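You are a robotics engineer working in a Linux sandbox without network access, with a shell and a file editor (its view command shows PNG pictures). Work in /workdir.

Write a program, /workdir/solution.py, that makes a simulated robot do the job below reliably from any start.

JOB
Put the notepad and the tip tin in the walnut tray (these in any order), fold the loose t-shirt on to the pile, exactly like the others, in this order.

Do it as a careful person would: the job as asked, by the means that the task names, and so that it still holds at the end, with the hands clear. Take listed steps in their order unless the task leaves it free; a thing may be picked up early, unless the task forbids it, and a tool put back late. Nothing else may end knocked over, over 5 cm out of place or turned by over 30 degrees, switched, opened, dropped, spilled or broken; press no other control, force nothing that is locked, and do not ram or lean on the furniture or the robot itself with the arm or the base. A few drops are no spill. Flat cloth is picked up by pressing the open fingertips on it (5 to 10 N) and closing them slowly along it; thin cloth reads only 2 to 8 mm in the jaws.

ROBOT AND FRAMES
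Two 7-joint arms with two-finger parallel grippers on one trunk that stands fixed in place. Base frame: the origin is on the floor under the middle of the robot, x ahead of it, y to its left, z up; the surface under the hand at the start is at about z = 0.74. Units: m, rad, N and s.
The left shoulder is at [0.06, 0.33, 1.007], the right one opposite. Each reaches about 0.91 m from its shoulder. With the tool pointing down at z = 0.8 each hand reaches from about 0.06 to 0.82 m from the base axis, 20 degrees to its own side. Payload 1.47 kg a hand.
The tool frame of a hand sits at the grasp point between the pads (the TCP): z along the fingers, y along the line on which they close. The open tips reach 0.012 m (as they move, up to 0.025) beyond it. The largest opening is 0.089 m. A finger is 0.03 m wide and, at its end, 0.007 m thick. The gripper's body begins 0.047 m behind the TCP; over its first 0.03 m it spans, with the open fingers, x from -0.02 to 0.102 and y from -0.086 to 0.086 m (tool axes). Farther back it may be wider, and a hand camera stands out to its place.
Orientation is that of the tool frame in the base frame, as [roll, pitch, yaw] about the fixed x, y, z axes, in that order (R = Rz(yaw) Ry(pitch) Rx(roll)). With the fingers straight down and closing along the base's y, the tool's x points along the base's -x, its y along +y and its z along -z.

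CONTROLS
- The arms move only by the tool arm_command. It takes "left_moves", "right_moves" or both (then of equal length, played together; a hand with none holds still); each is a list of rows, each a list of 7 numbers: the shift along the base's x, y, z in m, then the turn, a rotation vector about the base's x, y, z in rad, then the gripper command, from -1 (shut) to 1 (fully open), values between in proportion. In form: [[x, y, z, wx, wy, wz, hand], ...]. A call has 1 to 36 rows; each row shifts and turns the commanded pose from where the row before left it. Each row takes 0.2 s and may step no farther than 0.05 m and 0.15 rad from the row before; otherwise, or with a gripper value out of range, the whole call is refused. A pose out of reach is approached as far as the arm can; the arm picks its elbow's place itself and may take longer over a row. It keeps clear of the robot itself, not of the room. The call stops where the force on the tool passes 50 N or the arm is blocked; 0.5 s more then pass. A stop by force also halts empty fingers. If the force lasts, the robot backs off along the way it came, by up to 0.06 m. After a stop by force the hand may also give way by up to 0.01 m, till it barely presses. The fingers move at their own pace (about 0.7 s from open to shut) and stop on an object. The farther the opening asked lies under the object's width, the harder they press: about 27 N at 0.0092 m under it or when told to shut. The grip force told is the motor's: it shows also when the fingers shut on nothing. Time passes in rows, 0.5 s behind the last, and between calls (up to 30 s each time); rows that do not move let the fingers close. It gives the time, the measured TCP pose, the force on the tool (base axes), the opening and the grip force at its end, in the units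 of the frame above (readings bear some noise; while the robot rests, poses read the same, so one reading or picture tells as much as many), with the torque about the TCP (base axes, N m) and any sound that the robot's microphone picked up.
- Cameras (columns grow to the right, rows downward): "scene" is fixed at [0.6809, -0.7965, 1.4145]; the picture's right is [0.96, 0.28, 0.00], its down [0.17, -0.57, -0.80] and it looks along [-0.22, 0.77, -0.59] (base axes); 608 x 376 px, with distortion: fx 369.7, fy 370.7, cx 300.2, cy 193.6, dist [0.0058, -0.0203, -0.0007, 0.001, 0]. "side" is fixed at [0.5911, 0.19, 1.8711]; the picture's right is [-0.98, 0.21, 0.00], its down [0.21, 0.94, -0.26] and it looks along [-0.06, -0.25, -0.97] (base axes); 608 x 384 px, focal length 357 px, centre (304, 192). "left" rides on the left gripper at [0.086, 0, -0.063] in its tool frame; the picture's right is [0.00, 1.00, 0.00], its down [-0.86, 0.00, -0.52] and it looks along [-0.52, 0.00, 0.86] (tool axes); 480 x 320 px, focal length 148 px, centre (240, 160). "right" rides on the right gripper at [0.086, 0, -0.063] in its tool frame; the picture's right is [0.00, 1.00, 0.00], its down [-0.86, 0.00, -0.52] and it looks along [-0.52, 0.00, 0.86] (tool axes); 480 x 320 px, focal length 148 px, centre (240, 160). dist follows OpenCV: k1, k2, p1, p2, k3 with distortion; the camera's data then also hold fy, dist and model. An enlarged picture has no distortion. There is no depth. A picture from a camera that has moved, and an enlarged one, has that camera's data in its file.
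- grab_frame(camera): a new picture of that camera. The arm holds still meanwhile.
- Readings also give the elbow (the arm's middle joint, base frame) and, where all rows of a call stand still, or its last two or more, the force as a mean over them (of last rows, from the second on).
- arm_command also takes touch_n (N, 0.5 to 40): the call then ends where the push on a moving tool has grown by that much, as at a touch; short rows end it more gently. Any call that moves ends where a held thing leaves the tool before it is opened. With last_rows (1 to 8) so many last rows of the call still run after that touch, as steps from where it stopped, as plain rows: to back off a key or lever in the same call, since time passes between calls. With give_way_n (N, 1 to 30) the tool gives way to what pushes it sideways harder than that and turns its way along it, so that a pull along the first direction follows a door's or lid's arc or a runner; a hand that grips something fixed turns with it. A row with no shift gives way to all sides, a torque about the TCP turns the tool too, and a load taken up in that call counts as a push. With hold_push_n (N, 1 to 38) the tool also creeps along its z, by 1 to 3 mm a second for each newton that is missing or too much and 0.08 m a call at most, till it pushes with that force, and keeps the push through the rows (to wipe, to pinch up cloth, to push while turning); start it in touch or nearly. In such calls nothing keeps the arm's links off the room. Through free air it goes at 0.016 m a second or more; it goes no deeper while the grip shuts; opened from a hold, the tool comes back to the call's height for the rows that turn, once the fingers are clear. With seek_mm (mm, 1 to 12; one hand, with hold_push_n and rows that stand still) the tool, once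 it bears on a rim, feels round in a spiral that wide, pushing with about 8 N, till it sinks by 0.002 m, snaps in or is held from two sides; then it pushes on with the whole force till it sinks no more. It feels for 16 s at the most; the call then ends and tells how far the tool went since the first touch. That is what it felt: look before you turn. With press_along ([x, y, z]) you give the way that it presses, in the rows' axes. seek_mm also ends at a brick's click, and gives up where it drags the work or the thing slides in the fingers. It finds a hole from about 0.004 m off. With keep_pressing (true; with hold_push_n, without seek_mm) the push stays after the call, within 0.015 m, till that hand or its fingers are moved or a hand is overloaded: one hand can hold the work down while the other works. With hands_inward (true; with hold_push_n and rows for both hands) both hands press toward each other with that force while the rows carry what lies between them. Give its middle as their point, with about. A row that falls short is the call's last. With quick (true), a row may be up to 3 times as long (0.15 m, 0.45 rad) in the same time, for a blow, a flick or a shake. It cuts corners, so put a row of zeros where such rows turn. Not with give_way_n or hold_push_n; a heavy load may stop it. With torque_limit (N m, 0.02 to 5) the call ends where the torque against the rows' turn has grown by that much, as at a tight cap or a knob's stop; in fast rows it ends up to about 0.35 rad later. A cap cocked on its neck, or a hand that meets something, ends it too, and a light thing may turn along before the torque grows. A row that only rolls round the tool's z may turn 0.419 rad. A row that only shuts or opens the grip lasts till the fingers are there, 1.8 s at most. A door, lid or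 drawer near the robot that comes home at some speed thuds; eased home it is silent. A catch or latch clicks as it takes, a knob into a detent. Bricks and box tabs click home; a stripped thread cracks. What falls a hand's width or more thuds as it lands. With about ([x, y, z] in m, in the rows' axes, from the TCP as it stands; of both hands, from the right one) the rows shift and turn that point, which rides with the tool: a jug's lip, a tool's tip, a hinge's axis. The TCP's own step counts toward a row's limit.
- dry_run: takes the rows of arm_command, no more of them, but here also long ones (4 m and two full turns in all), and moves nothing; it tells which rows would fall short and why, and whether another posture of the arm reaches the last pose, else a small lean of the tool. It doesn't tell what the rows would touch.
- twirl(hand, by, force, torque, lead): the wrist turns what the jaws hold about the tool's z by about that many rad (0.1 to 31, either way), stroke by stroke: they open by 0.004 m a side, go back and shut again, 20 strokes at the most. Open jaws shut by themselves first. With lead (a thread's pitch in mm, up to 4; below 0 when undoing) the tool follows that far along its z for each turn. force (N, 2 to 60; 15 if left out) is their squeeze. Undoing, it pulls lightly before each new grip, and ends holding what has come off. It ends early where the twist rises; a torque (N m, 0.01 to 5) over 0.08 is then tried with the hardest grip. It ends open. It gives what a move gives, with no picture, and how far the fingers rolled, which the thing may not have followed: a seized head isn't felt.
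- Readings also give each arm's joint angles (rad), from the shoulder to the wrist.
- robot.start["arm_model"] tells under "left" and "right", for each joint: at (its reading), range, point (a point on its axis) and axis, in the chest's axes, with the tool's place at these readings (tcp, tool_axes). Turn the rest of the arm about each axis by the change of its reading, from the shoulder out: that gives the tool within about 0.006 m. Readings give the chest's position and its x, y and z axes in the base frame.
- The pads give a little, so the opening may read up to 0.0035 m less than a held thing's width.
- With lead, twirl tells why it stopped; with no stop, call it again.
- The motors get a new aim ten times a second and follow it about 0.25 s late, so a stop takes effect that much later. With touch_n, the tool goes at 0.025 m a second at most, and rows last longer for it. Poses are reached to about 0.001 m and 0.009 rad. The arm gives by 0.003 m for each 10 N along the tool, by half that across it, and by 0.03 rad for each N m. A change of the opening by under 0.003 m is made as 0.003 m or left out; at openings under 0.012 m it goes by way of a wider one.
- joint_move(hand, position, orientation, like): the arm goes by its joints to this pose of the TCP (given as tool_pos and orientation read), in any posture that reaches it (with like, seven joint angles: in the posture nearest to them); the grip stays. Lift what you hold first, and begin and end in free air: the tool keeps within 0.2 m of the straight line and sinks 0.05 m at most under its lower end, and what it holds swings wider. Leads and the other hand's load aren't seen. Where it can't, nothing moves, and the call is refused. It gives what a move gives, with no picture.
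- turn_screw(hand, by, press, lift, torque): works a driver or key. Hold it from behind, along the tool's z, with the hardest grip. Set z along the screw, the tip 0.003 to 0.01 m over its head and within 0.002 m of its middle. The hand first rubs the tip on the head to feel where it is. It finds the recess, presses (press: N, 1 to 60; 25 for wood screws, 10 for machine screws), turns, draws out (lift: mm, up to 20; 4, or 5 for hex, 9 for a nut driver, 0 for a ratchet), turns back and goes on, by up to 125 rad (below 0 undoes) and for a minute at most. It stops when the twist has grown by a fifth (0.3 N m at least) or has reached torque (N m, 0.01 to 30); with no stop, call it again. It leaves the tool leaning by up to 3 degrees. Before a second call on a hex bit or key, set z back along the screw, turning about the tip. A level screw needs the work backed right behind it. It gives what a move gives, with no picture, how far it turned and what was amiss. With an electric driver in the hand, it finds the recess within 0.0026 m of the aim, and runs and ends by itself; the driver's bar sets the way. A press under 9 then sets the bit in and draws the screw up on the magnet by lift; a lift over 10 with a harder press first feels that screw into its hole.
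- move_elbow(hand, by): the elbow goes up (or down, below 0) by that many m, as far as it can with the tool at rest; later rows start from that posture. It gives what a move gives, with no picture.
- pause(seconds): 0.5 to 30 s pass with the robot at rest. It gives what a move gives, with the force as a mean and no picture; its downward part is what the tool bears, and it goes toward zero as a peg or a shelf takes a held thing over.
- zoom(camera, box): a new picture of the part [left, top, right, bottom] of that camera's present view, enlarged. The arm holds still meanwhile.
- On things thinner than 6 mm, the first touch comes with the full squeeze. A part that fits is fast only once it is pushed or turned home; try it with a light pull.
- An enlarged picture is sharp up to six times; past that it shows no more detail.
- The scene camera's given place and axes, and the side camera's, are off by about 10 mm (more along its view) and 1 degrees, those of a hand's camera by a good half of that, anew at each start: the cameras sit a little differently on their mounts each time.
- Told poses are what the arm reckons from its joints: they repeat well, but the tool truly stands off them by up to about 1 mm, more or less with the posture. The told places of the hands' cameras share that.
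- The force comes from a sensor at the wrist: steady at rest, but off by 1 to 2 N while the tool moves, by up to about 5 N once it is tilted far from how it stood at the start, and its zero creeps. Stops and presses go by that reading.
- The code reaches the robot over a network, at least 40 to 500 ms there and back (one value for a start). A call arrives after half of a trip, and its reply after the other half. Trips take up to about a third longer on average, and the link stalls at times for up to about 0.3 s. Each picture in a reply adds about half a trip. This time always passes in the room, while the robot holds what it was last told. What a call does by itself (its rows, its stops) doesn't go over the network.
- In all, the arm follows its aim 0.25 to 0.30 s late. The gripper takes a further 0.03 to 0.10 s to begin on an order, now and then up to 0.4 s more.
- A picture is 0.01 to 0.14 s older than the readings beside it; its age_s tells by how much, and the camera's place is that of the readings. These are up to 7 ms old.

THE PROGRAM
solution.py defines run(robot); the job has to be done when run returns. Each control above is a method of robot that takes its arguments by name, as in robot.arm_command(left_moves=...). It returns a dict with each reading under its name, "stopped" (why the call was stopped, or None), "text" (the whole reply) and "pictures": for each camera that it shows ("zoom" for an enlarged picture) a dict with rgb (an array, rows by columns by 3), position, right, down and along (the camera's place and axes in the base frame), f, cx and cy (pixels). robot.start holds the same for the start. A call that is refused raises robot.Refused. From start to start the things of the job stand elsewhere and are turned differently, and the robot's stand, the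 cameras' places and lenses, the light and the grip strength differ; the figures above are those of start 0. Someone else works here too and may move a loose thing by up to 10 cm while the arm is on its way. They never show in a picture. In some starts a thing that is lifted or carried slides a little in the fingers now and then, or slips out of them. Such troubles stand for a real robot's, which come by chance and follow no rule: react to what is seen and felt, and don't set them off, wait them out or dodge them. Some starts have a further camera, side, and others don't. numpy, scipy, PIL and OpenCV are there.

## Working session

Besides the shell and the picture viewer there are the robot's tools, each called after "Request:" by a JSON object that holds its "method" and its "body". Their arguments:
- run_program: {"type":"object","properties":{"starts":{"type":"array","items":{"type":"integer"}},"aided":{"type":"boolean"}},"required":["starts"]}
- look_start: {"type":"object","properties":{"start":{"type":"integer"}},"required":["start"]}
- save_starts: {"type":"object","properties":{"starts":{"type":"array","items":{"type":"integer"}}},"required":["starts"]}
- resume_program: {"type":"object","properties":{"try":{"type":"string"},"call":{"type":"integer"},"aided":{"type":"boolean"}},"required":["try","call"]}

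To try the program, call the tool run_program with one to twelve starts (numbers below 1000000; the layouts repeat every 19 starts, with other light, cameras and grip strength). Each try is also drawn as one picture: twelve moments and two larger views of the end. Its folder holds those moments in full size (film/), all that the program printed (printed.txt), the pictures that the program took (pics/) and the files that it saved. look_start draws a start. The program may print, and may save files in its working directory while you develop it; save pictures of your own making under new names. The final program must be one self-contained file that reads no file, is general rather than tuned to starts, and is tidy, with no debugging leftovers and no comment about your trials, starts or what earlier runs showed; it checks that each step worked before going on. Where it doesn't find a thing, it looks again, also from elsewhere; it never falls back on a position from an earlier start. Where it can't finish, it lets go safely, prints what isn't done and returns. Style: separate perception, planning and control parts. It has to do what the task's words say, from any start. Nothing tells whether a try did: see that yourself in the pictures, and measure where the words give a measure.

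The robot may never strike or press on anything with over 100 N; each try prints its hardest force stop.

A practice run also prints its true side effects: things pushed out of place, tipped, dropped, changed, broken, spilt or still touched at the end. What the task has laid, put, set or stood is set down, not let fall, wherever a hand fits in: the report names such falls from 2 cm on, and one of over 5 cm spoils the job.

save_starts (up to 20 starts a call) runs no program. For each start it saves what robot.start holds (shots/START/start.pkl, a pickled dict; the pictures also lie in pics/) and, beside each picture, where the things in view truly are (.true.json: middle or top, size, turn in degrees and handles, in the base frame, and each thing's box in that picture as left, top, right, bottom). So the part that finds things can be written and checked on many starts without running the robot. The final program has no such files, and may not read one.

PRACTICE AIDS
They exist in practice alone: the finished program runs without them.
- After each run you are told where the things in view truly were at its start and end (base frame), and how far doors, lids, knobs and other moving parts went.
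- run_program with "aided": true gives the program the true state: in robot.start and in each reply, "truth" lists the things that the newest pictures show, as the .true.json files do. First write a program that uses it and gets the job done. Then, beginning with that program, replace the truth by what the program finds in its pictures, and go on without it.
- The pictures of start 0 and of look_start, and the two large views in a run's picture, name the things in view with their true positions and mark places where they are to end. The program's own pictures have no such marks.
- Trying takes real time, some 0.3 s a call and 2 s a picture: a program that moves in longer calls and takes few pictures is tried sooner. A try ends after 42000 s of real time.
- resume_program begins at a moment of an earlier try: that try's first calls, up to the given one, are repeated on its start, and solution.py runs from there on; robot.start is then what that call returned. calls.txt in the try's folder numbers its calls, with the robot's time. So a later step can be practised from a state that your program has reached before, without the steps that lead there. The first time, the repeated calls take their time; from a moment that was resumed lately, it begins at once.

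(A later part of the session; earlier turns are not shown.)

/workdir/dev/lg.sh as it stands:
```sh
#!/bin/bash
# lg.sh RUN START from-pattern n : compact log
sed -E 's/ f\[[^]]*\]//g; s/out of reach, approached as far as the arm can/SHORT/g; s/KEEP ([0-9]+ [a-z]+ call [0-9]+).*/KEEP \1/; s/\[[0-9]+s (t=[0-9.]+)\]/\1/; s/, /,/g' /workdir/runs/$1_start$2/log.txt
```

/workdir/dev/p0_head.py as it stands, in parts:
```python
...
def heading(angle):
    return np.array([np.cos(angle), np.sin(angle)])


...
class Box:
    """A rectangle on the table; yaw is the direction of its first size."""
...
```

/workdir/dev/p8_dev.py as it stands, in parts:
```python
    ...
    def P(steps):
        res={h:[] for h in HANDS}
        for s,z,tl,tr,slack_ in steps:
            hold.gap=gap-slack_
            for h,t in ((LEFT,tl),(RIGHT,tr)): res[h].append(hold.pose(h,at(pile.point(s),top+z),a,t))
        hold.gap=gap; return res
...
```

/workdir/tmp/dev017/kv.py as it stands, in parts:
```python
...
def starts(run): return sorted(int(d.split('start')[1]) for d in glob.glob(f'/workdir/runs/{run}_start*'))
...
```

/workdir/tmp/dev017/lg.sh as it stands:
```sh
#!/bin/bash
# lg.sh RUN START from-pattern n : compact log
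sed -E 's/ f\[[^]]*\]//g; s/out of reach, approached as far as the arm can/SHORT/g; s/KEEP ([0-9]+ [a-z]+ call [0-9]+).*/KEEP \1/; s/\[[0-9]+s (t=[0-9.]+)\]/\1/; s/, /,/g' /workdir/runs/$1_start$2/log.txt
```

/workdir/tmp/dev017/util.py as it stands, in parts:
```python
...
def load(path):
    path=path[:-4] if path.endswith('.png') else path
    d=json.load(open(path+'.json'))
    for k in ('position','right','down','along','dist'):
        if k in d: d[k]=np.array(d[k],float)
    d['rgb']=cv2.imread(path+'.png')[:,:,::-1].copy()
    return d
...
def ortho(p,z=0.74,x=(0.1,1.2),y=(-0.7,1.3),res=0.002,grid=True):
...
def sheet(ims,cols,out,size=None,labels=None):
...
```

```bash
cd /workdir; for s in 0 1 2 3 5 7 8 10 13 14 17 18; do echo "== $s"; dev/lg.sh 019 $s | sed -n '/ tip \[/,$p' | grep -v '^[0-9]' | grep -v 'dry ok\|SNAP\|KEEP\| tuck \|near fold\|shift 0.0$\| cross ' | sed -E 's/Stance//g; s/^ +//' | cut -c1-150; done
```

```text
== 0
tip [0.502 0.659] (xy=([0.467,0.467]),yaw=1.3727,lean=0.0)
diagonal 0.7843 -0.0087 0.6979
left at [0.257 0.623] shoulder 1.0 logo 1.0364
shoulder (xy=([0.322,0.371]),yaw=0.9034,lean=0.2571)
MISHAP a hand did not get to its place
MISHAP a hand did not get to its place
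hold side {'left': (xy=([0.714,0.767]),yaw=0.7712,lean=0.3500),'right': (xy=([0.333,0.337]),yaw=0.7712,lean=0.2051)} corner off 0.0062
side 0.6073 towards True
shirt [ 0.436 -0.003] [[-0.997  0.028] [-0.039  0.991]] logo 1.0305 flat True collar 1.00 far shoulder 1.00 far side 1.00 hem 1.00
shirt [ 0.399 -0.012] [[-0.995  0.037] [-0.027  0.996]] logo 1.0647 flat True collar 1.00 far shoulder 1.00 far side 1.00 hem 0.95
strip Box(centre=([0.403,0.667]),size=(0.68,0.286),yaw=1.6215) 0.6816 [[0.117 0.115 0.119 0.117 0.111 0.109 0.111 0.117] [0.124 0.12  0.114 0.112 0.11
dry left hand would fall short: row 6,7,12 (row 6: joint 1 at its end (1 is at the shoulder); short by 0.028 m and 0.07 rad; another posture of the ar
dry left hand would fall short: row 6,7,12 (row 6: joint 1 at its end (1 is at the shoulder); short by 0.016 m and 0.035 rad; another posture of the a
dry left hand would fall short: row 6,7,12 (row 6: joint 1 at its end (1 is at the shoulder); short by 0.031 m and 0.07 rad; another posture of the ar
dry left hand would fall short: row 6,7,12 (row 6: joint 1 at its end (1 is at the shoulder); short by 0.018 m and 0.035 rad; another posture of the a
dry left hand would fall short: row 6,7,12 (row 6: joint 1 at its end (1 is at the shoulder); short by 0.033 m and 0.07 rad; another posture of the ar
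dry left hand would fall short: row 5,6,11 (row 5: joint 1 at its end (1 is at the shoulder); short by 0.022 m and 0.035 rad; another posture of the a
dry left hand would fall short: row 5,6,11 (row 5: joint 1 at its end (1 is at the shoulder); short by 0.011 m and 0.017 rad; another posture of the a
dry left hand would fall short: row 5,6,10 (row 5: joint 1 at its end (1 is at the shoulder); short by 0.026 m and 0.052 rad; another posture of the a
gap 0.1557 out [ 0.121 -0.001  0.39 ] [ 0.279 -0.299 -0.913] [ 0.006  0.523 -0.853]
MISHAP a hand does not get along its way
== 1
tip [0.554 0.489] (xy=([0.532,0.305]),yaw=1.2418,lean=0.0)
diagonal 0.7917 -0.1380 0.7479
left at [0.261 0.644] shoulder 1.0 logo 0.9682
shoulder (xy=([0.369,0.222]),yaw=0.7282,lean=0.0328)
side 0.6044 towards True
shirt [ 0.523 -0.129] [[-0.998  0.038] [-0.026  0.996]] logo 0.9823 flat True collar 1.00 far shoulder 1.00 far side 1.00 hem 1.00
shirt [ 0.491 -0.133] [[-0.998  0.018] [-0.042  1.004]] logo 0.9952 flat True collar 1.00 far shoulder 1.00 far side 1.00 hem 0.85
strip Box(centre=([0.507,0.559]),size=(0.68,0.286),yaw=1.6029) 0.6891 [[0.116 0.113 0.111 0.112 0.11  0.107 0.112 0.116] [0.117 0.114 0.112 0.109 0.10
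gap 0.1474 out [ 0.204 -0.016  0.39 ] [ 0.558 -0.83   0.018] [ 0.372  0.495 -0.785]
== 2
tip [0.538 0.557] (xy=([0.557,0.373]),yaw=0.9898,lean=0.0)
diagonal 0.8031 -0.1164 0.7979
left at [0.266 0.632] shoulder 1.0 logo 0.9682
shoulder (xy=([0.434,0.263]),yaw=0.7262,lean=0.0942)
side 0.5995 towards True
dry left hand would fall short: row 4,6 (row 4: the arm is stretched; short by 0.02 m and 0.122 rad; another posture of the arm reaches the last pose)
dry left hand would fall short: row 4,6 (row 4: the arm is stretched; short by 0.017 m and 0.105 rad; another posture of the arm reaches the last pose
shirt [ 0.578 -0.124] [[-1.     0.024] [-0.037  0.996]] logo 0.9329 flat True collar 1.00 far shoulder 1.00 far side 1.00 hem 1.00
shirt [ 0.549 -0.125] [[-1.    -0.001] [-0.049  1.002]] logo 0.9388 flat True collar 1.00 far shoulder 1.00 far side 1.00 hem 0.80
strip Box(centre=([0.55 ,0.557]),size=(0.68,0.286),yaw=1.6260) 0.6831 [[0.127 0.124 0.124 0.121 0.117 0.115 0.116 0.12 ] [0.124 0.126 0.121 0.119 0.11
dry left hand would fall short: row 7,8 (row 7: the arm is stretched; short by 0.016 m and 0.087 rad; another posture of the arm reaches the last pose
dry left hand would fall short: row 7 (row 7: the arm is stretched; short by 0.006 m and 0.035 rad; another posture of the arm reaches the last pose)
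gap 0.1572 out [ 0.181 -0.007  0.39 ] [ 0.586 -0.807  0.08 ] [ 0.501  0.504 -0.704]
== 3
tip [0.604 0.59 ] (xy=([0.606,0.406]),yaw=1.1249,lean=0.0)
diagonal 0.7693 -0.0692 0.8310
left at [0.242 0.614] shoulder 1.0 logo 0.9552
shoulder (xy=([0.465,0.298]),yaw=0.7361,lean=0.1471)
side 0.5823 towards True
dry left hand would fall short: row 4,6 (row 4: the arm is stretched; short by 0.018 m and 0.122 rad; another posture of the arm reaches the last pose
dry left hand would fall short: row 4 (row 4: the arm is stretched; short by 0.016 m and 0.105 rad; another posture of the arm reaches the last pose)r
shirt [ 0.568 -0.07 ] [[-0.998 -0.005] [-0.046  0.984]] logo 1.0882 flat True collar 1.00 far shoulder 1.00 far side 1.00 hem 1.00
shirt [ 0.532 -0.074] [[-0.996  0.012] [-0.037  0.997]] logo 1.0717 flat True collar 1.00 far shoulder 1.00 far side 1.00 hem 0.93
strip Box(centre=([0.533,0.615]),size=(0.68,0.286),yaw=1.6316) 0.6892 [[0.115 0.112 0.113 0.114 0.113 0.109 0.11  0.111] [0.122 0.117 0.113 0.11  0.10
dry left hand would fall short: row 6 (row 6: the arm is stretched; short by 0.013 m and 0.052 rad; another posture of the arm reaches the last pose)
gap 0.1447 out [0.192 0.021 0.39 ] [ 0.951 -0.286  0.119] [ 0.606  0.593 -0.53 ]
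MISHAP a hand does not get along its way
tip [0.634 0.087] (xy=([0.632,0.105]),yaw=-1.8929,lean=0.0)
MISHAP a hand does not get along its way
tip [0.596 0.035] (xy=([0.527,0.058]),yaw=0.3328,lean=0.0)
diagonal 0.7071 -0.0692 0.8310
left at [0.258 0.148] shoulder 1.0 logo 0.8952
MISHAP the left hand is not at a hem corner
== 5
tip [0.453 0.643] (xy=([0.5  ,0.445]),yaw=0.6288,lean=0.0)
diagonal 0.7688 -0.0950 0.6479
left at [0.26  0.616] shoulder 1.0 logo 0.9988
shoulder (xy=([0.274,0.277]),yaw=1.2858,lean=0.1158)
side 0.5772 towards True
shirt [ 0.422 -0.101] [[-0.996  0.026] [-0.037  0.98 ]] logo 1.0647 flat True collar 1.00 far shoulder 1.00 far side 1.00 hem 1.00
shirt [ 0.388 -0.109] [[-0.997  0.01 ] [-0.034  0.99 ]] logo 1.0552 flat True collar 0.91 far shoulder 1.00 far side 1.00 hem 0.53
strip Box(centre=([0.398,0.583]),size=(0.68,0.286),yaw=1.6226) 0.6965 [[0.108 0.11  0.11  0.108 0.106 0.106 0.105 0.111] [0.116 0.111 0.109 0.107 0.10
gap 0.1387 out [0.205 0.001 0.39 ] [ 0.617 -0.292 -0.731] [-0.003  0.523 -0.853]
== 7
tip [0.45  0.568] (xy=([0.457,0.388]),yaw=1.1040,lean=0.0)
diagonal 0.7838 -0.0420 0.7499
left at [0.269 0.613] shoulder 1.0 logo 0.9070
shoulder (xy=([0.386,0.34 ]),yaw=0.6927,lean=0.2095)
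side 0.5755 towards True
shirt [ 0.52  -0.035] [[-0.993  0.024] [-0.025  0.987]] logo 0.9811 flat True collar 0.93 far shoulder 1.00 far side 1.00 hem 1.00
shirt [ 0.498 -0.039] [[-0.997 -0.005] [-0.052  0.998]] logo 0.9882 flat True collar 1.00 far shoulder 1.00 far side 1.00 hem 0.68
strip Box(centre=([0.488,0.637]),size=(0.68,0.286),yaw=1.6532) 0.6873 [[0.119 0.116 0.114 0.115 0.11  0.108 0.113 0.123] [0.121 0.116 0.115 0.113 0.11
MISHAP the cloth could not be pinched
tip [0.504 0.144] (xy=([0.501,0.166]),yaw=-1.6511,lean=0.0)
MISHAP a hand does not get along its way
tip [0.378 0.487] (xy=([0.383,0.506]),yaw=0.8523,lean=0.0)
diagonal 0.6763 -0.0420 0.7499
left at [0.062 0.032] shoulder 0.0 logo 0.2905
MISHAP the left hand is not at a hem corner
== 8
tip [0.595 0.755] (xy=([0.586,0.561]),yaw=1.2343,lean=0.0)
diagonal 0.7631 -0.0022 0.7942
left at [0.253 0.613] shoulder 1.0 logo 0.9764
shoulder (xy=([0.429,0.358]),yaw=0.7193,lean=0.3371)
side 0.5752 towards True
dry left hand would fall short: row 4,6 (row 4: the arm is stretched; short by 0.023 m and 0.157 rad; another posture of the arm reaches the last pose
dry left hand would fall short: row 4,6 (row 4: the arm is stretched; short by 0.014 m and 0.105 rad; another posture of the arm reaches the last pose
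shirt [0.535 0.   ] [[-0.999  0.035] [-0.02   0.974]] logo 0.9705 flat True collar 1.00 far shoulder 1.00 far side 0.98 hem 1.00
shirt [ 0.491 -0.007] [[-0.994  0.049] [-0.009  0.998]] logo 0.9717 flat True collar 0.98 far shoulder 1.00 far side 1.00 hem 0.88
strip Box(centre=([0.509,0.67 ]),size=(0.68,0.286),yaw=1.6037) 0.6855 [[0.116 0.117 0.117 0.116 0.113 0.109 0.112 0.117] [0.123 0.12  0.116 0.113 0.11
MISHAP the cloth could not be pinched
tip [0.61  0.141] (xy=([0.608,0.16 ]),yaw=-1.1633,lean=0.0)
diagonal 0.6925 -0.0022 0.7942
diagonal 0.7237 -0.0022 0.7942
diagonal 0.7063 -0.0022 0.7942
MISHAP it does not open out
== 10
tip [0.456 0.402] (xy=([0.454,0.228]),yaw=1.1130,lean=0.0)
diagonal 0.7354 -0.1400 0.6999
diagonal 0.7495 -0.1400 0.6999
left at [0.368 0.604] shoulder 1.0 logo 0.0
diagonal 0.7679 -0.1400 0.6999
left at [0.296 0.627] shoulder 1.0 logo 0.4694
shoulder (xy=([0.353,0.185]),yaw=0.7209,lean=0.0)
side 0.5734 towards True
shirt [ 0.52  -0.142] [[-0.981 -0.181] [-0.206  0.955]] logo 1.0094 flat True collar 0.23 far shoulder 1.00 far side 1.00 hem 1.00
shirt [ 0.464 -0.144] [[-0.991 -0.109] [-0.166  0.974]] logo 0.9952 flat True collar 0.95 far shoulder 1.00 far side 1.00 hem 1.00
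strip Box(centre=([0.387,0.517]),size=(0.68,0.286),yaw=1.7669) 0.6682 [[0.106 0.106 0.103 0.103 0.102 0.102 0.099 0.099] [0.115 0.109 0.106 0.1   0.09
tip [0.422 0.009] (xy=([0.422,0.032]),yaw=-1.3624,lean=0.0)
diagonal 0.7948 -0.1400 0.6999
left at [0.244 0.662] shoulder 1.0 logo 0.9600
shoulder (xy=([0.301,0.219]),yaw=0.7399,lean=0.0284)
side 0.6060 towards True
shirt [ 0.477 -0.136] [[-0.994  0.029] [-0.026  0.992]] logo 1.0470 flat True collar 1.00 far shoulder 1.00 far side 1.00 hem 1.00
shirt [ 0.444 -0.143] [[-0.995  0.022] [-0.031  1.003]] logo 1.0247 flat True collar 0.98 far shoulder 1.00 far side 1.00 hem 0.97
strip Box(centre=([0.45,0.54]),size=(0.68,0.286),yaw=1.6173) 0.6856 [[0.122 0.123 0.121 0.119 0.116 0.118 0.12  0.128] [0.126 0.122 0.12  0.119 0.115 
gap 0.1581 out [0.205 0.    0.39 ] [ 0.852 -0.294 -0.433] [ 0.251  0.523 -0.814]
== 13
tip [0.476 0.6  ] (xy=([0.523,0.403]),yaw=0.6176,lean=0.0)
diagonal 0.7364 -0.1215 0.6459
diagonal 0.7806 -0.1215 0.6459
left at [0.294 0.603] shoulder 1.0 logo 0.4376
shoulder (xy=([0.289,0.257]),yaw=0.6527,lean=0.0852)
side 0.5567 towards True
shirt [ 0.43  -0.114] [[-0.995 -0.069] [-0.156  0.955]] logo 1.0670 flat False collar 1.00 far shoulder 1.00 far side 0.57 hem 0.00
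hold side {'left': (xy=([0.201,0.478]),yaw=1.5851,lean=0.0),'right': (xy=([ 0.237,-0.054]),yaw=1.5851,lean=0.0)} corner off 0.0569
side 0.5476 towards False
shirt [ 0.439 -0.118] [[-0.998  0.084] [ 0.106  0.95 ]] logo 0.0 flat False collar 0.00 far shoulder 0.73 far side 0.85 hem 0.72
hold side {'left': (xy=([0.437,0.49 ]),yaw=1.3528,lean=0.0),'right': (xy=([ 0.339,-0.   ]),yaw=1.3528,lean=0.0)} corner off 0.0440
side 0.5132 towards False
shirt [ 0.539 -0.121] [[-0.997 -0.018] [-0.072  0.961]] logo 1.0305 flat False collar 0.70 far shoulder 0.73 far side 0.30 hem 0.30
hold side {'left': (xy=([0.38 ,0.508]),yaw=1.5430,lean=0.0),'right': (xy=([ 0.356,-0.039]),yaw=1.5430,lean=0.0)} corner off 0.0483
side 0.6087 towards True
shirt [ 0.384 -0.121] [[-0.995  0.042] [ 0.008  0.995]] logo 1.1058 flat True collar 0.77 far shoulder 1.00 far side 0.72 hem 1.00
shirt [ 0.345 -0.12 ] [[-0.995  0.056] [ 0.02   1.003]] logo 1.1211 flat True collar 0.59 far shoulder 1.00 far side 0.77 hem 1.00
strip Box(centre=([0.388,0.563]),size=(0.68,0.286),yaw=1.5699) 0.6846 [[0.119 0.119 0.117 0.117 0.117 0.111 0.113 0.115] [0.12  0.122 0.118 0.114 0.11
gap 0.1575 out [0.205 0.014 0.39 ] [ 0.703 -0.25  -0.666] [ 0.128  0.514 -0.848]
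== 14
tip [0.506 0.904] (xy=([0.505,0.717]),yaw=1.1823,lean=0.0)
diagonal 0.7419 0.0676 0.7399
diagonal 0.6782 0.0676 0.7399
diagonal 0.6040 0.0676 0.7399
MISHAP it does not open out
tip [ 0.718 -0.012] (xy=([ 0.805,-0.01 ]),yaw=-0.5570,lean=0.5)
MISHAP a move ended early (stopped in row 2 (left hand): the force on the tool passed its limit at 50 N (the readings are from after the stop); the co
tip [ 0.718 -0.012] (xy=([0.733,0.001]),yaw=0.5608,lean=0.3000)
MISHAP a move ended early (stopped in row 3 (left hand): the held thing left the tool; the commanded pose is now the measured one)
== 17
tip [0.402 0.906] (xy=([0.435,0.715]),yaw=0.8523,lean=0.0)
diagonal 0.7306 0.0973 0.6419
diagonal 0.6930 0.0973 0.6419
diagonal 0.7112 0.0973 0.6419
MISHAP it does not open out
tip [0.624 0.108] (xy=([0.636,0.13 ]),yaw=0.9282,lean=0.0)
tip [0.684 0.124] (xy=([0.673,0.144]),yaw=-0.6813,lean=0.0)
MISHAP a move ended early (stopped in row 1 (left hand): the force on the tool passed its limit at 97 N (the readings are from after the stop); the co
tip [0.648 0.124] (xy=([0.673,0.143]),yaw=-0.6983,lean=0.0)
diagonal 0.8360 0.0973 0.6419
diagonal 0.8339 0.0973 0.6419
MISHAP it does not open out
== 18
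tip [0.557 0.593] (xy=([0.538,0.408]),yaw=1.2584,lean=0.0)
diagonal 0.7878 -0.0606 0.7499
left at [0.259 0.617] shoulder 1.0 logo 1.0258
shoulder (xy=([0.382,0.321]),yaw=0.7089,lean=0.1809)
side 0.5842 towards True
shirt [ 0.528 -0.063] [[-0.995  0.009] [-0.039  0.988]] logo 0.9494 flat True collar 1.00 far shoulder 1.00 far side 1.00 hem 1.00
shirt [ 0.479 -0.073] [[-0.998  0.025] [-0.011  1.   ]] logo 0.9011 flat True collar 0.66 far shoulder 1.00 far side 0.98 hem 1.00
strip Box(centre=([0.52 ,0.601]),size=(0.68,0.286),yaw=1.5800) 0.6806 [[0.106 0.112 0.117 0.118 0.119 0.119 0.118 0.117] [0.115 0.115 0.114 0.115 0.11
gap 0.1572 out [ 0.205 -0.01   0.39 ] [ 0.789 -0.334 -0.516] [ 0.277  0.51  -0.814]
```

```bash
cd /workdir; cat > tmp/sv.py <<'E'
import sys,glob,pickle,re
exec(open('/workdir/dev/kv.py').read().split("if __name__")[0])
from util import ortho
run=sys.argv[1]; ims=[]; labs=[]
for s in sys.argv[2:] or starts(run):
    for f in sorted(glob.glob(f'/workdir/runs/{run}_start{s}/s[0-9]*.pkl')):
        k=pickle.load(open(f,'rb')); P=Box(**k['pile']); t=next((t for t in k['truth'] if t['name']=='staff t-shirt'),None)
        F=np.array([heading(P.yaw),heading(P.yaw+np.pi/2)]).T; L=lambda q:((np.array(q)[...,:2]-P.centre)@F)
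        if t: c=L(t['corners']); print(s,k['tag'].ljust(16),'y %.3f %.3f w %.3f'%(c[:,1].max(),c[:,1].min(),np.ptp(c[:,1])),'neck',L(t['neck']).round(3),'own y',L(t['own_corners'])[:,1].round(3),'x',L(t['own_corners'])[:,0].round(3),t['lies_open'])
        p=k['pics'].get('side') or k['pics']['scene']; p={a:(np.array(b) if a in('position','right','down','along') else b) for a,b in p.items() if a!='dist'}
        ims.append(ortho(p,0.79,(P.centre[0]-0.22,P.centre[0]+0.24),(P.centre[1]-0.23,P.centre[1]+0.23),0.0018,False)); labs.append(f"{s} {k['tag']}")
sheet(ims,7,'/workdir/tmp/a.png',labels=labs)
E
python3 tmp/sv.py 019
```

```text
0 0.2/0.2/0/0      y 0.121 -0.116 w 0.237 neck [0.136 0.012] own y [ 0.064 -0.071 -0.004 -0.028] x [0.096 0.089 0.049 0.093] 0.23
1 0.2/0.2/0/0      y 0.149 -0.142 w 0.291 neck [ 0.145 -0.008] own y [ 0.069 -0.049  0.066 -0.027] x [0.104 0.113 0.061 0.084] 0.25
1 0/0/0/0          y 0.162 -0.168 w 0.330 neck [ 0.152 -0.019] own y [ 0.12  -0.094  0.036  0.046] x [0.115 0.12  0.075 0.1  ] 0.28
1 0.35/0.35/0/0    y 0.189 -0.154 w 0.343 neck [ 0.145 -0.028] own y [ 0.13  -0.049  0.036  0.075] x [0.122 0.098 0.078 0.105] 0.28
1 0.5/0.5/0/0      y 0.189 -0.138 w 0.327 neck [ 0.133 -0.002] own y [ 0.133 -0.049  0.015  0.101] x [0.125 0.098 0.08  0.11 ] 0.27
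1 0.1/0.1/0.03/0   y 0.201 -0.167 w 0.368 neck [ 0.152 -0.031] own y [ 0.097 -0.077  0.015  0.153] x [0.106 0.106 0.087 0.117] 0.29
1 0.5/0.5/0/1      y 0.198 -0.170 w 0.369 neck [ 0.141 -0.027] own y [ 0.135 -0.082 -0.003  0.144] x [0.108 0.106 0.092 0.127] 0.29
1 0.6/0.3/0/0      y 0.190 -0.181 w 0.371 neck [ 0.152 -0.046] own y [ 0.126 -0.1   -0.017  0.144] x [0.109 0.111 0.096 0.128] 0.29
2 0.2/0.2/0/0      y 0.139 -0.142 w 0.281 neck [ 0.151 -0.019] own y [ 0.034 -0.031  0.046 -0.027] x [0.102 0.108 0.048 0.092] 0.26
2 0/0/0/0          y 0.161 -0.136 w 0.297 neck [ 0.15  -0.014] own y [ 0.059 -0.077  0.028  0.002] x [0.118 0.112 0.058 0.095] 0.27
2 0.35/0.35/0/0    y 0.190 -0.131 w 0.321 neck [ 0.141 -0.031] own y [ 0.174 -0.029  0.035  0.116] x [0.11  0.106 0.053 0.095] 0.29
2 0.5/0.5/0/0      y 0.191 -0.129 w 0.320 neck [ 0.129 -0.011] own y [ 0.146 -0.04   0.041  0.191] x [0.143 0.111 0.055 0.126] 0.27
2 0.1/0.1/0.03/0   y 0.184 -0.162 w 0.345 neck [ 0.148 -0.052] own y [ 0.088 -0.077  0.012  0.184] x [0.142 0.115 0.078 0.122] 0.28
2 0.5/0.5/0/1      y 0.196 -0.156 w 0.352 neck [ 0.156 -0.074] own y [ 0.114 -0.084 -0.009  0.2  ] x [0.144 0.113 0.075 0.115] 0.3
2 0.6/0.3/0/0      y 0.195 -0.162 w 0.357 neck [ 0.151 -0.089] own y [ 0.097 -0.09  -0.005  0.201] x [0.134 0.105 0.077 0.115] 0.29
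3 0.2/0.2/0/0      y 0.129 -0.157 w 0.287 neck [ 0.153 -0.016] own y [ 0.065 -0.058  0.023 -0.059] x [0.121 0.118 0.074 0.063] 0.26
3 0/0/0/0          y 0.141 -0.152 w 0.293 neck [ 0.154 -0.014] own y [ 0.061 -0.106  0.011 -0.045] x [0.127 0.133 0.075 0.069] 0.27
3 0.35/0.35/0/0    y 0.150 -0.154 w 0.304 neck [ 0.15  -0.027] own y [ 0.15  -0.05   0.02   0.037] x [0.125 0.107 0.072 0.101] 0.27
3 0.5/0.5/0/0      y 0.151 -0.165 w 0.316 neck [ 0.15  -0.037] own y [ 0.14  -0.069 -0.006  0.075] x [0.127 0.118 0.083 0.112] 0.27
5 0.2/0.2/0/0      y 0.105 -0.120 w 0.225 neck [0.14  0.003] own y [ 0.024 -0.036  0.059 -0.088] x [0.101 0.118 0.044 0.041] 0.22
5 0/0/0/0          y 0.129 -0.126 w 0.255 neck [ 0.142 -0.006] own y [ 0.048 -0.07   0.052 -0.076] x [0.105 0.125 0.059 0.059] 0.24
5 0.35/0.35/0/0    y 0.118 -0.137 w 0.255 neck [ 0.14  -0.018] own y [ 0.027 -0.055  0.054 -0.055] x [0.074 0.117 0.058 0.071] 0.23
5 0.5/0.5/0/0      y 0.104 -0.131 w 0.235 neck [ 0.143 -0.026] own y [ 0.019 -0.057  0.055 -0.044] x [0.096 0.118 0.058 0.076] 0.23
5 0.1/0.1/0.03/0   y 0.112 -0.120 w 0.232 neck [ 0.136 -0.008] own y [ 0.054 -0.053  0.066 -0.027] x [0.106 0.116 0.044 0.078] 0.23
5 0.5/0.5/0/1      y 0.104 -0.125 w 0.229 neck [ 0.13  -0.019] own y [ 0.035 -0.054  0.041 -0.04 ] x [0.104 0.115 0.049 0.082] 0.23
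5 0.6/0.3/0/0      y 0.112 -0.134 w 0.246 neck [ 0.136 -0.016] own y [ 0.052 -0.055  0.063 -0.02 ] x [0.111 0.12  0.044 0.089] 0.23
10 0.2/0.2/0/0      y 0.140 -0.141 w 0.281 neck [0.154 0.019] own y [ 0.056 -0.111 -0.007 -0.053] x [0.106 0.116 0.075 0.077] 0.26
10 0/0/0/0          y 0.155 -0.149 w 0.304 neck [0.156 0.019] own y [ 0.063 -0.121 -0.014 -0.026] x [0.111 0.142 0.085 0.082] 0.27
10 0.35/0.35/0/0    y 0.145 -0.161 w 0.306 neck [0.155 0.008] own y [ 0.058 -0.097 -0.008 -0.029] x [0.106 0.139 0.071 0.076] 0.27
10 0.5/0.5/0/0      y 0.128 -0.142 w 0.270 neck [ 0.153 -0.008] own y [ 0.062 -0.114 -0.026 -0.026] x [0.102 0.131 0.075 0.083] 0.26
10 0.1/0.1/0.03/0   y 0.163 -0.143 w 0.306 neck [0.156 0.014] own y [ 0.077 -0.128 -0.021  0.004] x [0.111 0.119 0.075 0.09 ] 0.28
13 0.2/0.2/0/0      y 0.112 -0.155 w 0.267 neck [ 0.145 -0.025] own y [ 0.079 -0.059 -0.    -0.025] x [0.125 0.072 0.038 0.07 ] 0.26
13 0/0/0/0          y 0.126 -0.164 w 0.290 neck [ 0.144 -0.032] own y [ 0.098 -0.062  0.007 -0.013] x [0.128 0.076 0.042 0.079] 0.27
13 0.35/0.35/0/0    y 0.130 -0.143 w 0.274 neck [ 0.141 -0.032] own y [ 0.082 -0.048  0.003  0.001] x [0.13  0.054 0.02  0.078] 0.26
13 0.5/0.5/0/0      y 0.138 -0.131 w 0.268 neck [ 0.135 -0.036] own y [ 0.081 -0.06  -0.009  0.003] x [0.136 0.058 0.017 0.077] 0.25
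13 0.1/0.1/0.03/0   y 0.129 -0.160 w 0.290 neck [ 0.152 -0.041] own y [ 0.098 -0.043 -0.006  0.011] x [0.148 0.074 0.029 0.102] 0.28
13 0.5/0.5/0/1      y 0.170 -0.126 w 0.297 neck [ 0.14  -0.053] own y [ 0.136 -0.049 -0.001  0.091] x [0.119 0.072 0.027 0.13 ] 0.28
13 0.6/0.3/0/0      y 0.163 -0.146 w 0.309 neck [ 0.152 -0.057] own y [ 0.123 -0.053 -0.004  0.102] x [0.146 0.07  0.022 0.142] 0.28
18 0.2/0.2/0/0      y 0.134 -0.122 w 0.257 neck [0.161 0.033] own y [ 0.042 -0.068 -0.032 -0.029] x [0.105 0.12  0.074 0.068] 0.26
18 0/0/0/0          y 0.154 -0.148 w 0.302 neck [0.163 0.035] own y [ 0.054 -0.081 -0.042 -0.017] x [0.112 0.123 0.074 0.075] 0.28
18 0.35/0.35/0/0    y 0.152 -0.136 w 0.288 neck [0.162 0.035] own y [ 0.037 -0.078 -0.046 -0.016] x [0.099 0.113 0.069 0.07 ] 0.27
18 0.5/0.5/0/0      y 0.158 -0.141 w 0.299 neck [0.149 0.046] own y [ 0.032 -0.068 -0.042 -0.019] x [0.094 0.119 0.064 0.073] 0.26
18 0.1/0.1/0.03/0   y 0.153 -0.130 w 0.284 neck [0.157 0.052] own y [ 0.042 -0.083 -0.033 -0.011] x [0.112 0.121 0.073 0.077] 0.26
18 0.5/0.5/0/1      y 0.161 -0.141 w 0.302 neck [0.156 0.048] own y [ 0.047 -0.068 -0.037  0.006] x [0.104 0.114 0.067 0.084] 0.27
18 0.6/0.3/0/0      y 0.170 -0.135 w 0.304 neck [0.139 0.049] own y [ 0.063 -0.066 -0.028  0.021] x [0.109 0.121 0.073 0.079] 0.26
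```

View /workdir/tmp/a.png

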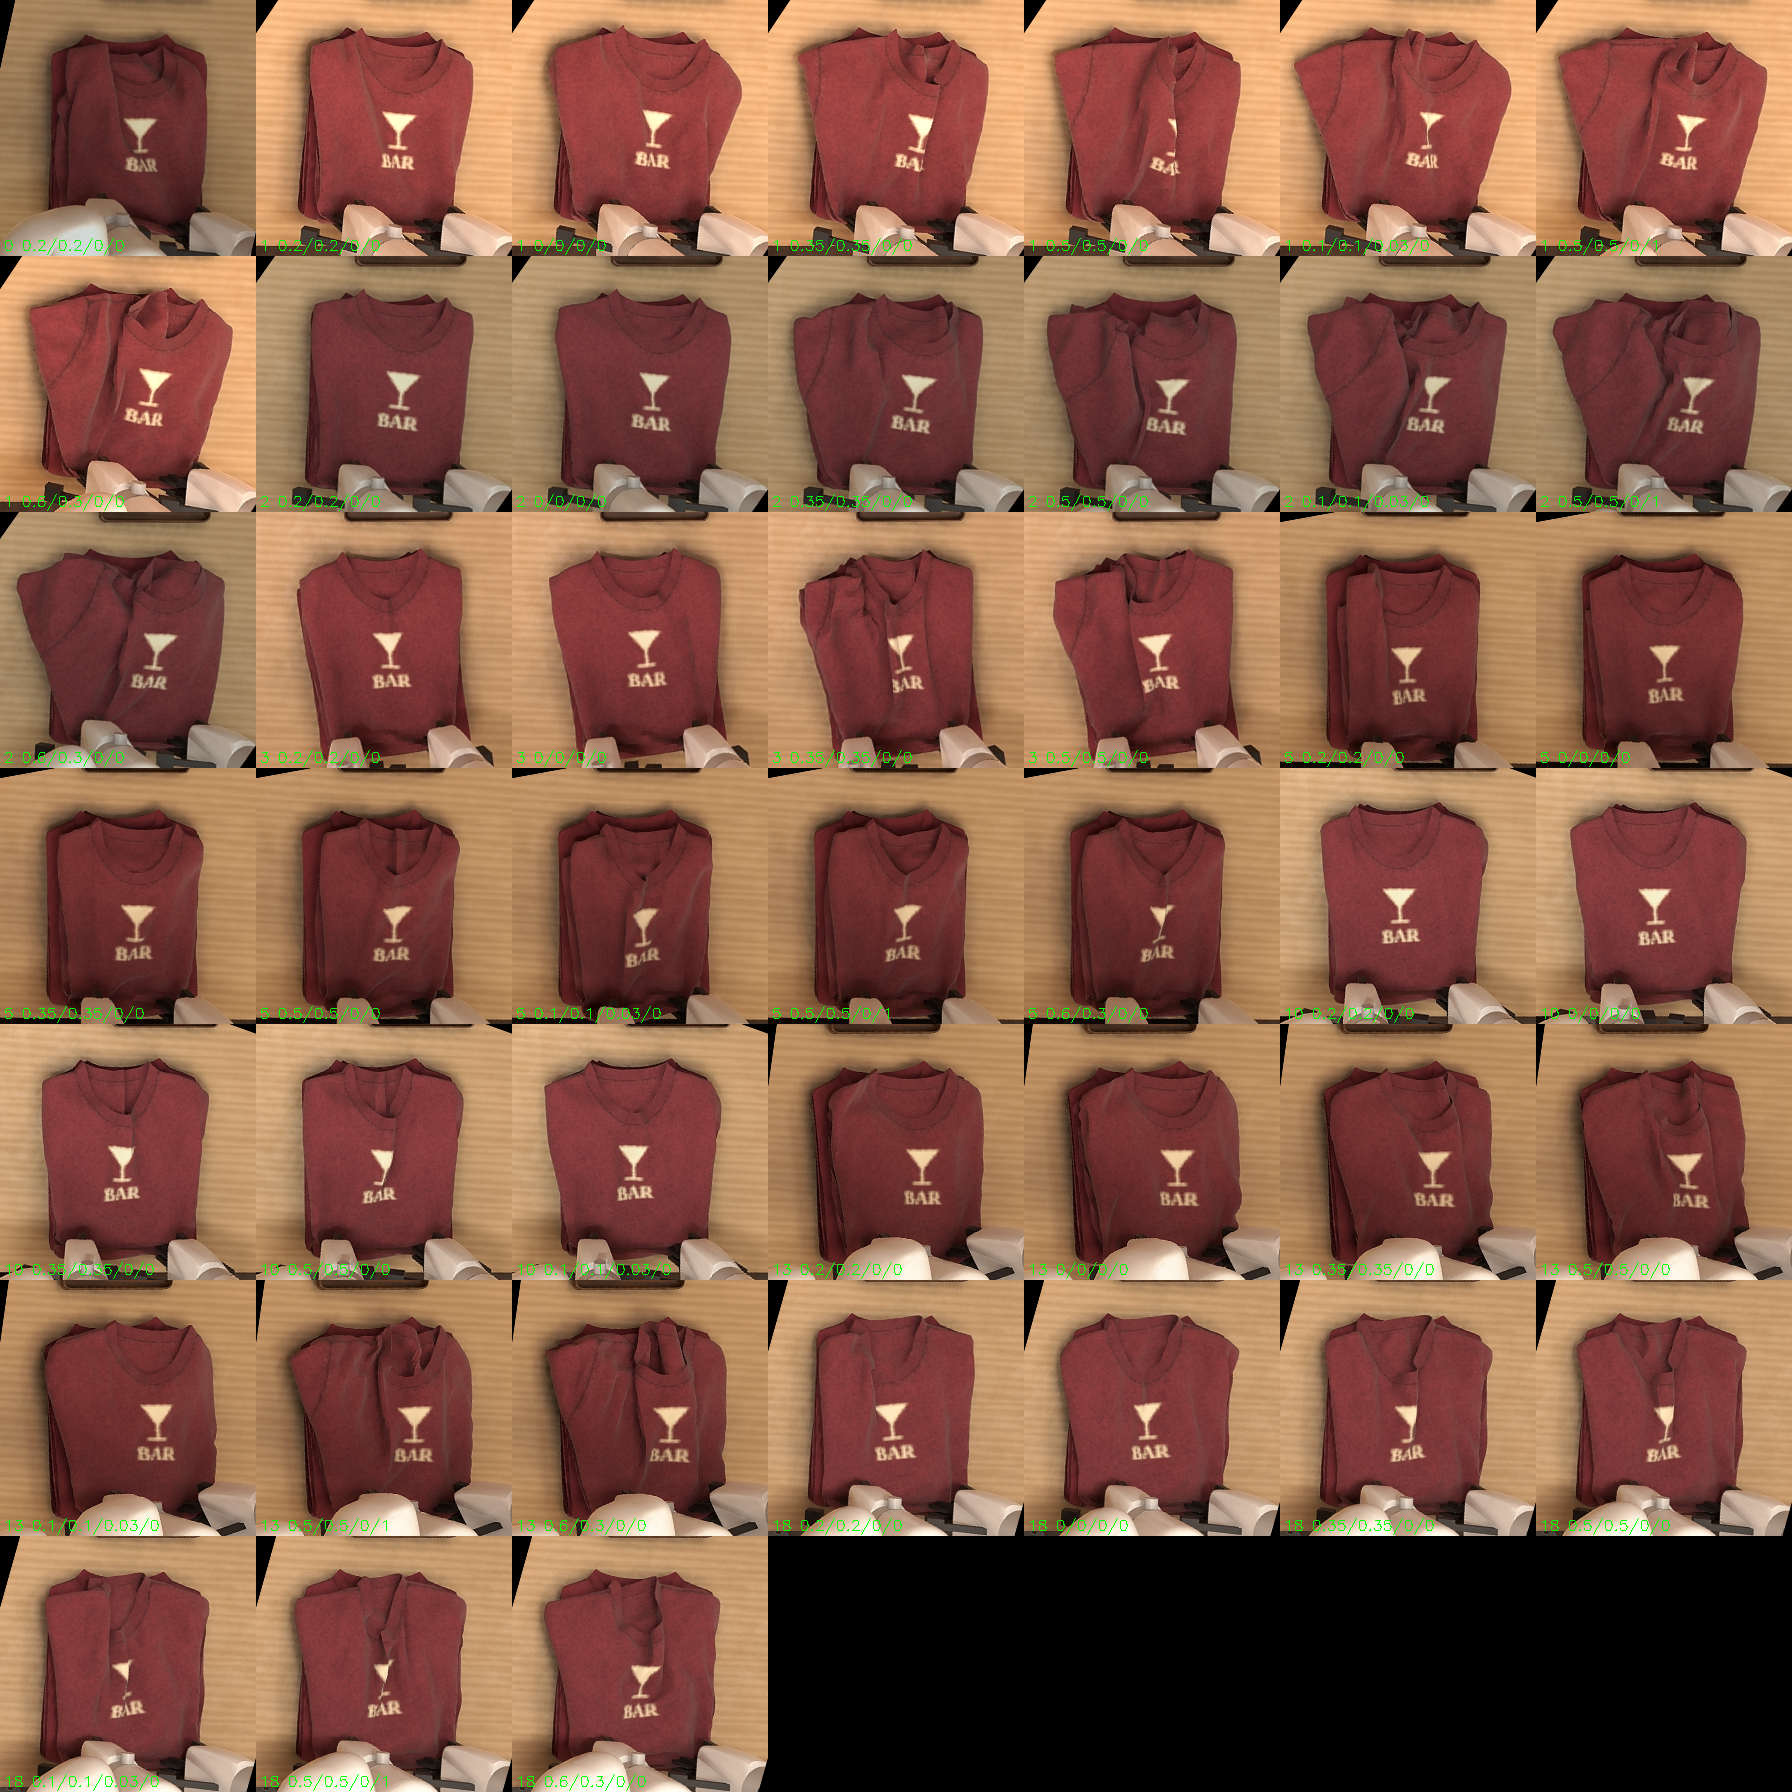

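```bash
cd /workdir; ls; ls dev tmp; wc -l dev/*.py; cat dev/p0_head.py
```

```text
__pycache__
dev
pics
runs
shots
solution.py
start0
tmp
dev:
build.sh
e1.py
e10.py
e11.py
e2.py
e3.py
e4.py
e5.py
e6.py
e7.py
e8.py
e9.py
ed.py
kv.py
lg.sh
lib0.py
mk.sh
p0_head.py
p1_see.py
p2_find.py
p3_shirt.py
p4_plan.py
p5_ctl.py
p6_job.py
p7_fold.py
p8_dev.py
util.py

tmp:
a.png
af.py
air.py
air2.py
b.png
c1.py
c2.py
c3.py
cal.py
dev017
dry.py
ed1.py
ed2.py
ed3.py
ed4.py
ed5.py
ed6.py
f1.py
f2.py
g1.py
h1.py
log.txt
m1.py
mk
mock.py
mounts.pkl
pat.py
q.py
scene0.png
scene1.png
side0.png
side1.png
sn.py
sv.py
tips.py
v1.py
    17 dev/e1.py
    47 dev/e10.py
    21 dev/e11.py
    30 dev/e2.py
    45 dev/e3.py
    39 dev/e4.py
    23 dev/e5.py
    20 dev/e6.py
    24 dev/e7.py
    16 dev/e8.py
    32 dev/e9.py
     8 dev/ed.py
    31 dev/kv.py
   199 dev/lib0.py
   124 dev/p0_head.py
   131 dev/p1_see.py
   110 dev/p2_find.py
   208 dev/p3_shirt.py
   210 dev/p4_plan.py
   175 dev/p5_ctl.py
   162 dev/p6_job.py
   346 dev/p7_fold.py
    70 dev/p8_dev.py
    42 dev/util.py
  2130 total
"""Put the notepad and the tip tin in the tray, then fold the t-shirt on to the pile.

The shirt is hung from a hem corner, spread along its diagonal, laid flat and
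face up, its two sides are tucked under, and the strip is picked up across its
middle and laid on the pile.  Every stage is checked by camera or by the
fingers' opening; a stage that went wrong sends the shirt back to be spread anew.
"""
import re
from contextlib import suppress
from dataclasses import dataclass

import cv2
import numpy as np
from scipy import ndimage, optimize
from scipy.spatial import cKDTree
from scipy.spatial.transform import Rotation

# ----------------------------------------------------------------------------
# The robot and the things of the job (m, rad, N)
# ----------------------------------------------------------------------------

LEFT, RIGHT = HANDS = ('left', 'right')
SHOULDER = {LEFT: np.array([0.06, 0.33, 1.007]), RIGHT: np.array([0.06, -0.33, 1.007])}
OTHER = {LEFT: RIGHT, RIGHT: LEFT}
WRIST_CLEARANCE = 0.22  # from the other arm's foot
ARM_SPAN, WRIST_LENGTH, WRIST_OFFSET = 0.649, 0.247, 0.076
FULL_OPENING = 0.089
TABLE_Z = 0.74
UP = np.array([0.0, 0.0, 1.0])

TRAY_SIZE, TRAY_HEIGHT, TRAY_FLOOR = (0.13, 0.2), 0.022, 0.004
PILE_SIZE = (0.372, 0.286)


@dataclass(frozen=True)
class Item:
    name: str
    length: float
    width: float
    height: float
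    place: float  # where it goes in the tray, along the tray's length


TIN = Item('tip tin', 0.05, 0.05, 0.036, -0.05)
NOTEPAD = Item('notepad', 0.09, 0.055, 0.016, 0.04)

# Half the outline of the open shirt as (across, down), from between the collar's peaks.
HALF_PATTERN = np.array([(0, 0.022), (0.04, 0.017), (0.065, 0.008), (0.078, 0), (0.092, 0.016),
                         (0.209, 0.061), (0.366, 0.17), (0.295, 0.285), (0.25, 0.275),
                         (0.25, 0.68), (0, 0.68)])
SHIRT_HALF_WIDTH, SHIRT_LENGTH = HALF_PATTERN[-2]
LOGO_DOWN, LOGO_AREA = 0.188, 0.0034
NEAR, FAR = 1, -1  # the sides of a shirt that lies with its hem to the left


class Mishap(Exception):
    """A step did not work out."""


# ----------------------------------------------------------------------------
# Geometry
# ----------------------------------------------------------------------------

def norm(v):
    return float(np.linalg.norm(v))


def unit(v):
    return np.asarray(v, float) / max(norm(v), 1e-9)


def heading(angle):
    return np.array([np.cos(angle), np.sin(angle)])


def bearing(v):
    return float(np.arctan2(v[1], v[0]))


def half_turn(angle):
    """The same line's angle within a quarter turn of zero."""
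    return (angle + np.pi / 2) % np.pi - np.pi / 2


def turn(rotation_vector):
    return Rotation.from_rotvec(rotation_vector).as_matrix()


def at(xy, z):
    return np.array([xy[0], xy[1], z], float)


@dataclass
class Box:
    """A rectangle on the table; yaw is the direction of its first size."""
    centre: np.ndarray
    size: tuple
    yaw: float

    def point(self, ahead, left=0.0):
        return self.centre + ahead * heading(self.yaw) + left * heading(self.yaw + np.pi / 2)

    def corners(self):
        return [self.point(a * self.size[0] / 2, b * self.size[1] / 2) for a in (-1, 1) for b in (-1, 1)]

    def measures(self, size, tolerance):
        return bool(np.all(abs(np.sort(self.size) - np.sort(size)) < tolerance))

    def beyond(self, points):
        """How far points lie outside the rectangle (below zero inside)."""
        d = np.asarray(points) - self.centre
        return np.maximum(abs(d @ heading(self.yaw)) - self.size[0] / 2,
                          abs(d @ heading(self.yaw + np.pi / 2)) - self.size[1] / 2)

    @staticmethod
    def around(points):
        """The smallest rectangle round the points, with its first size nearest to x."""
        centre, size, degrees = cv2.minAreaRect(np.asarray(points, np.float32) * 1000)
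        yaw, size = half_turn(np.radians(degrees)), np.array(size) / 1000
        if abs(yaw) > np.pi / 4:
            yaw, size = half_turn(yaw + np.pi / 2), size[::-1]
        return Box(np.array(centre) / 1000, tuple(size), yaw)
```

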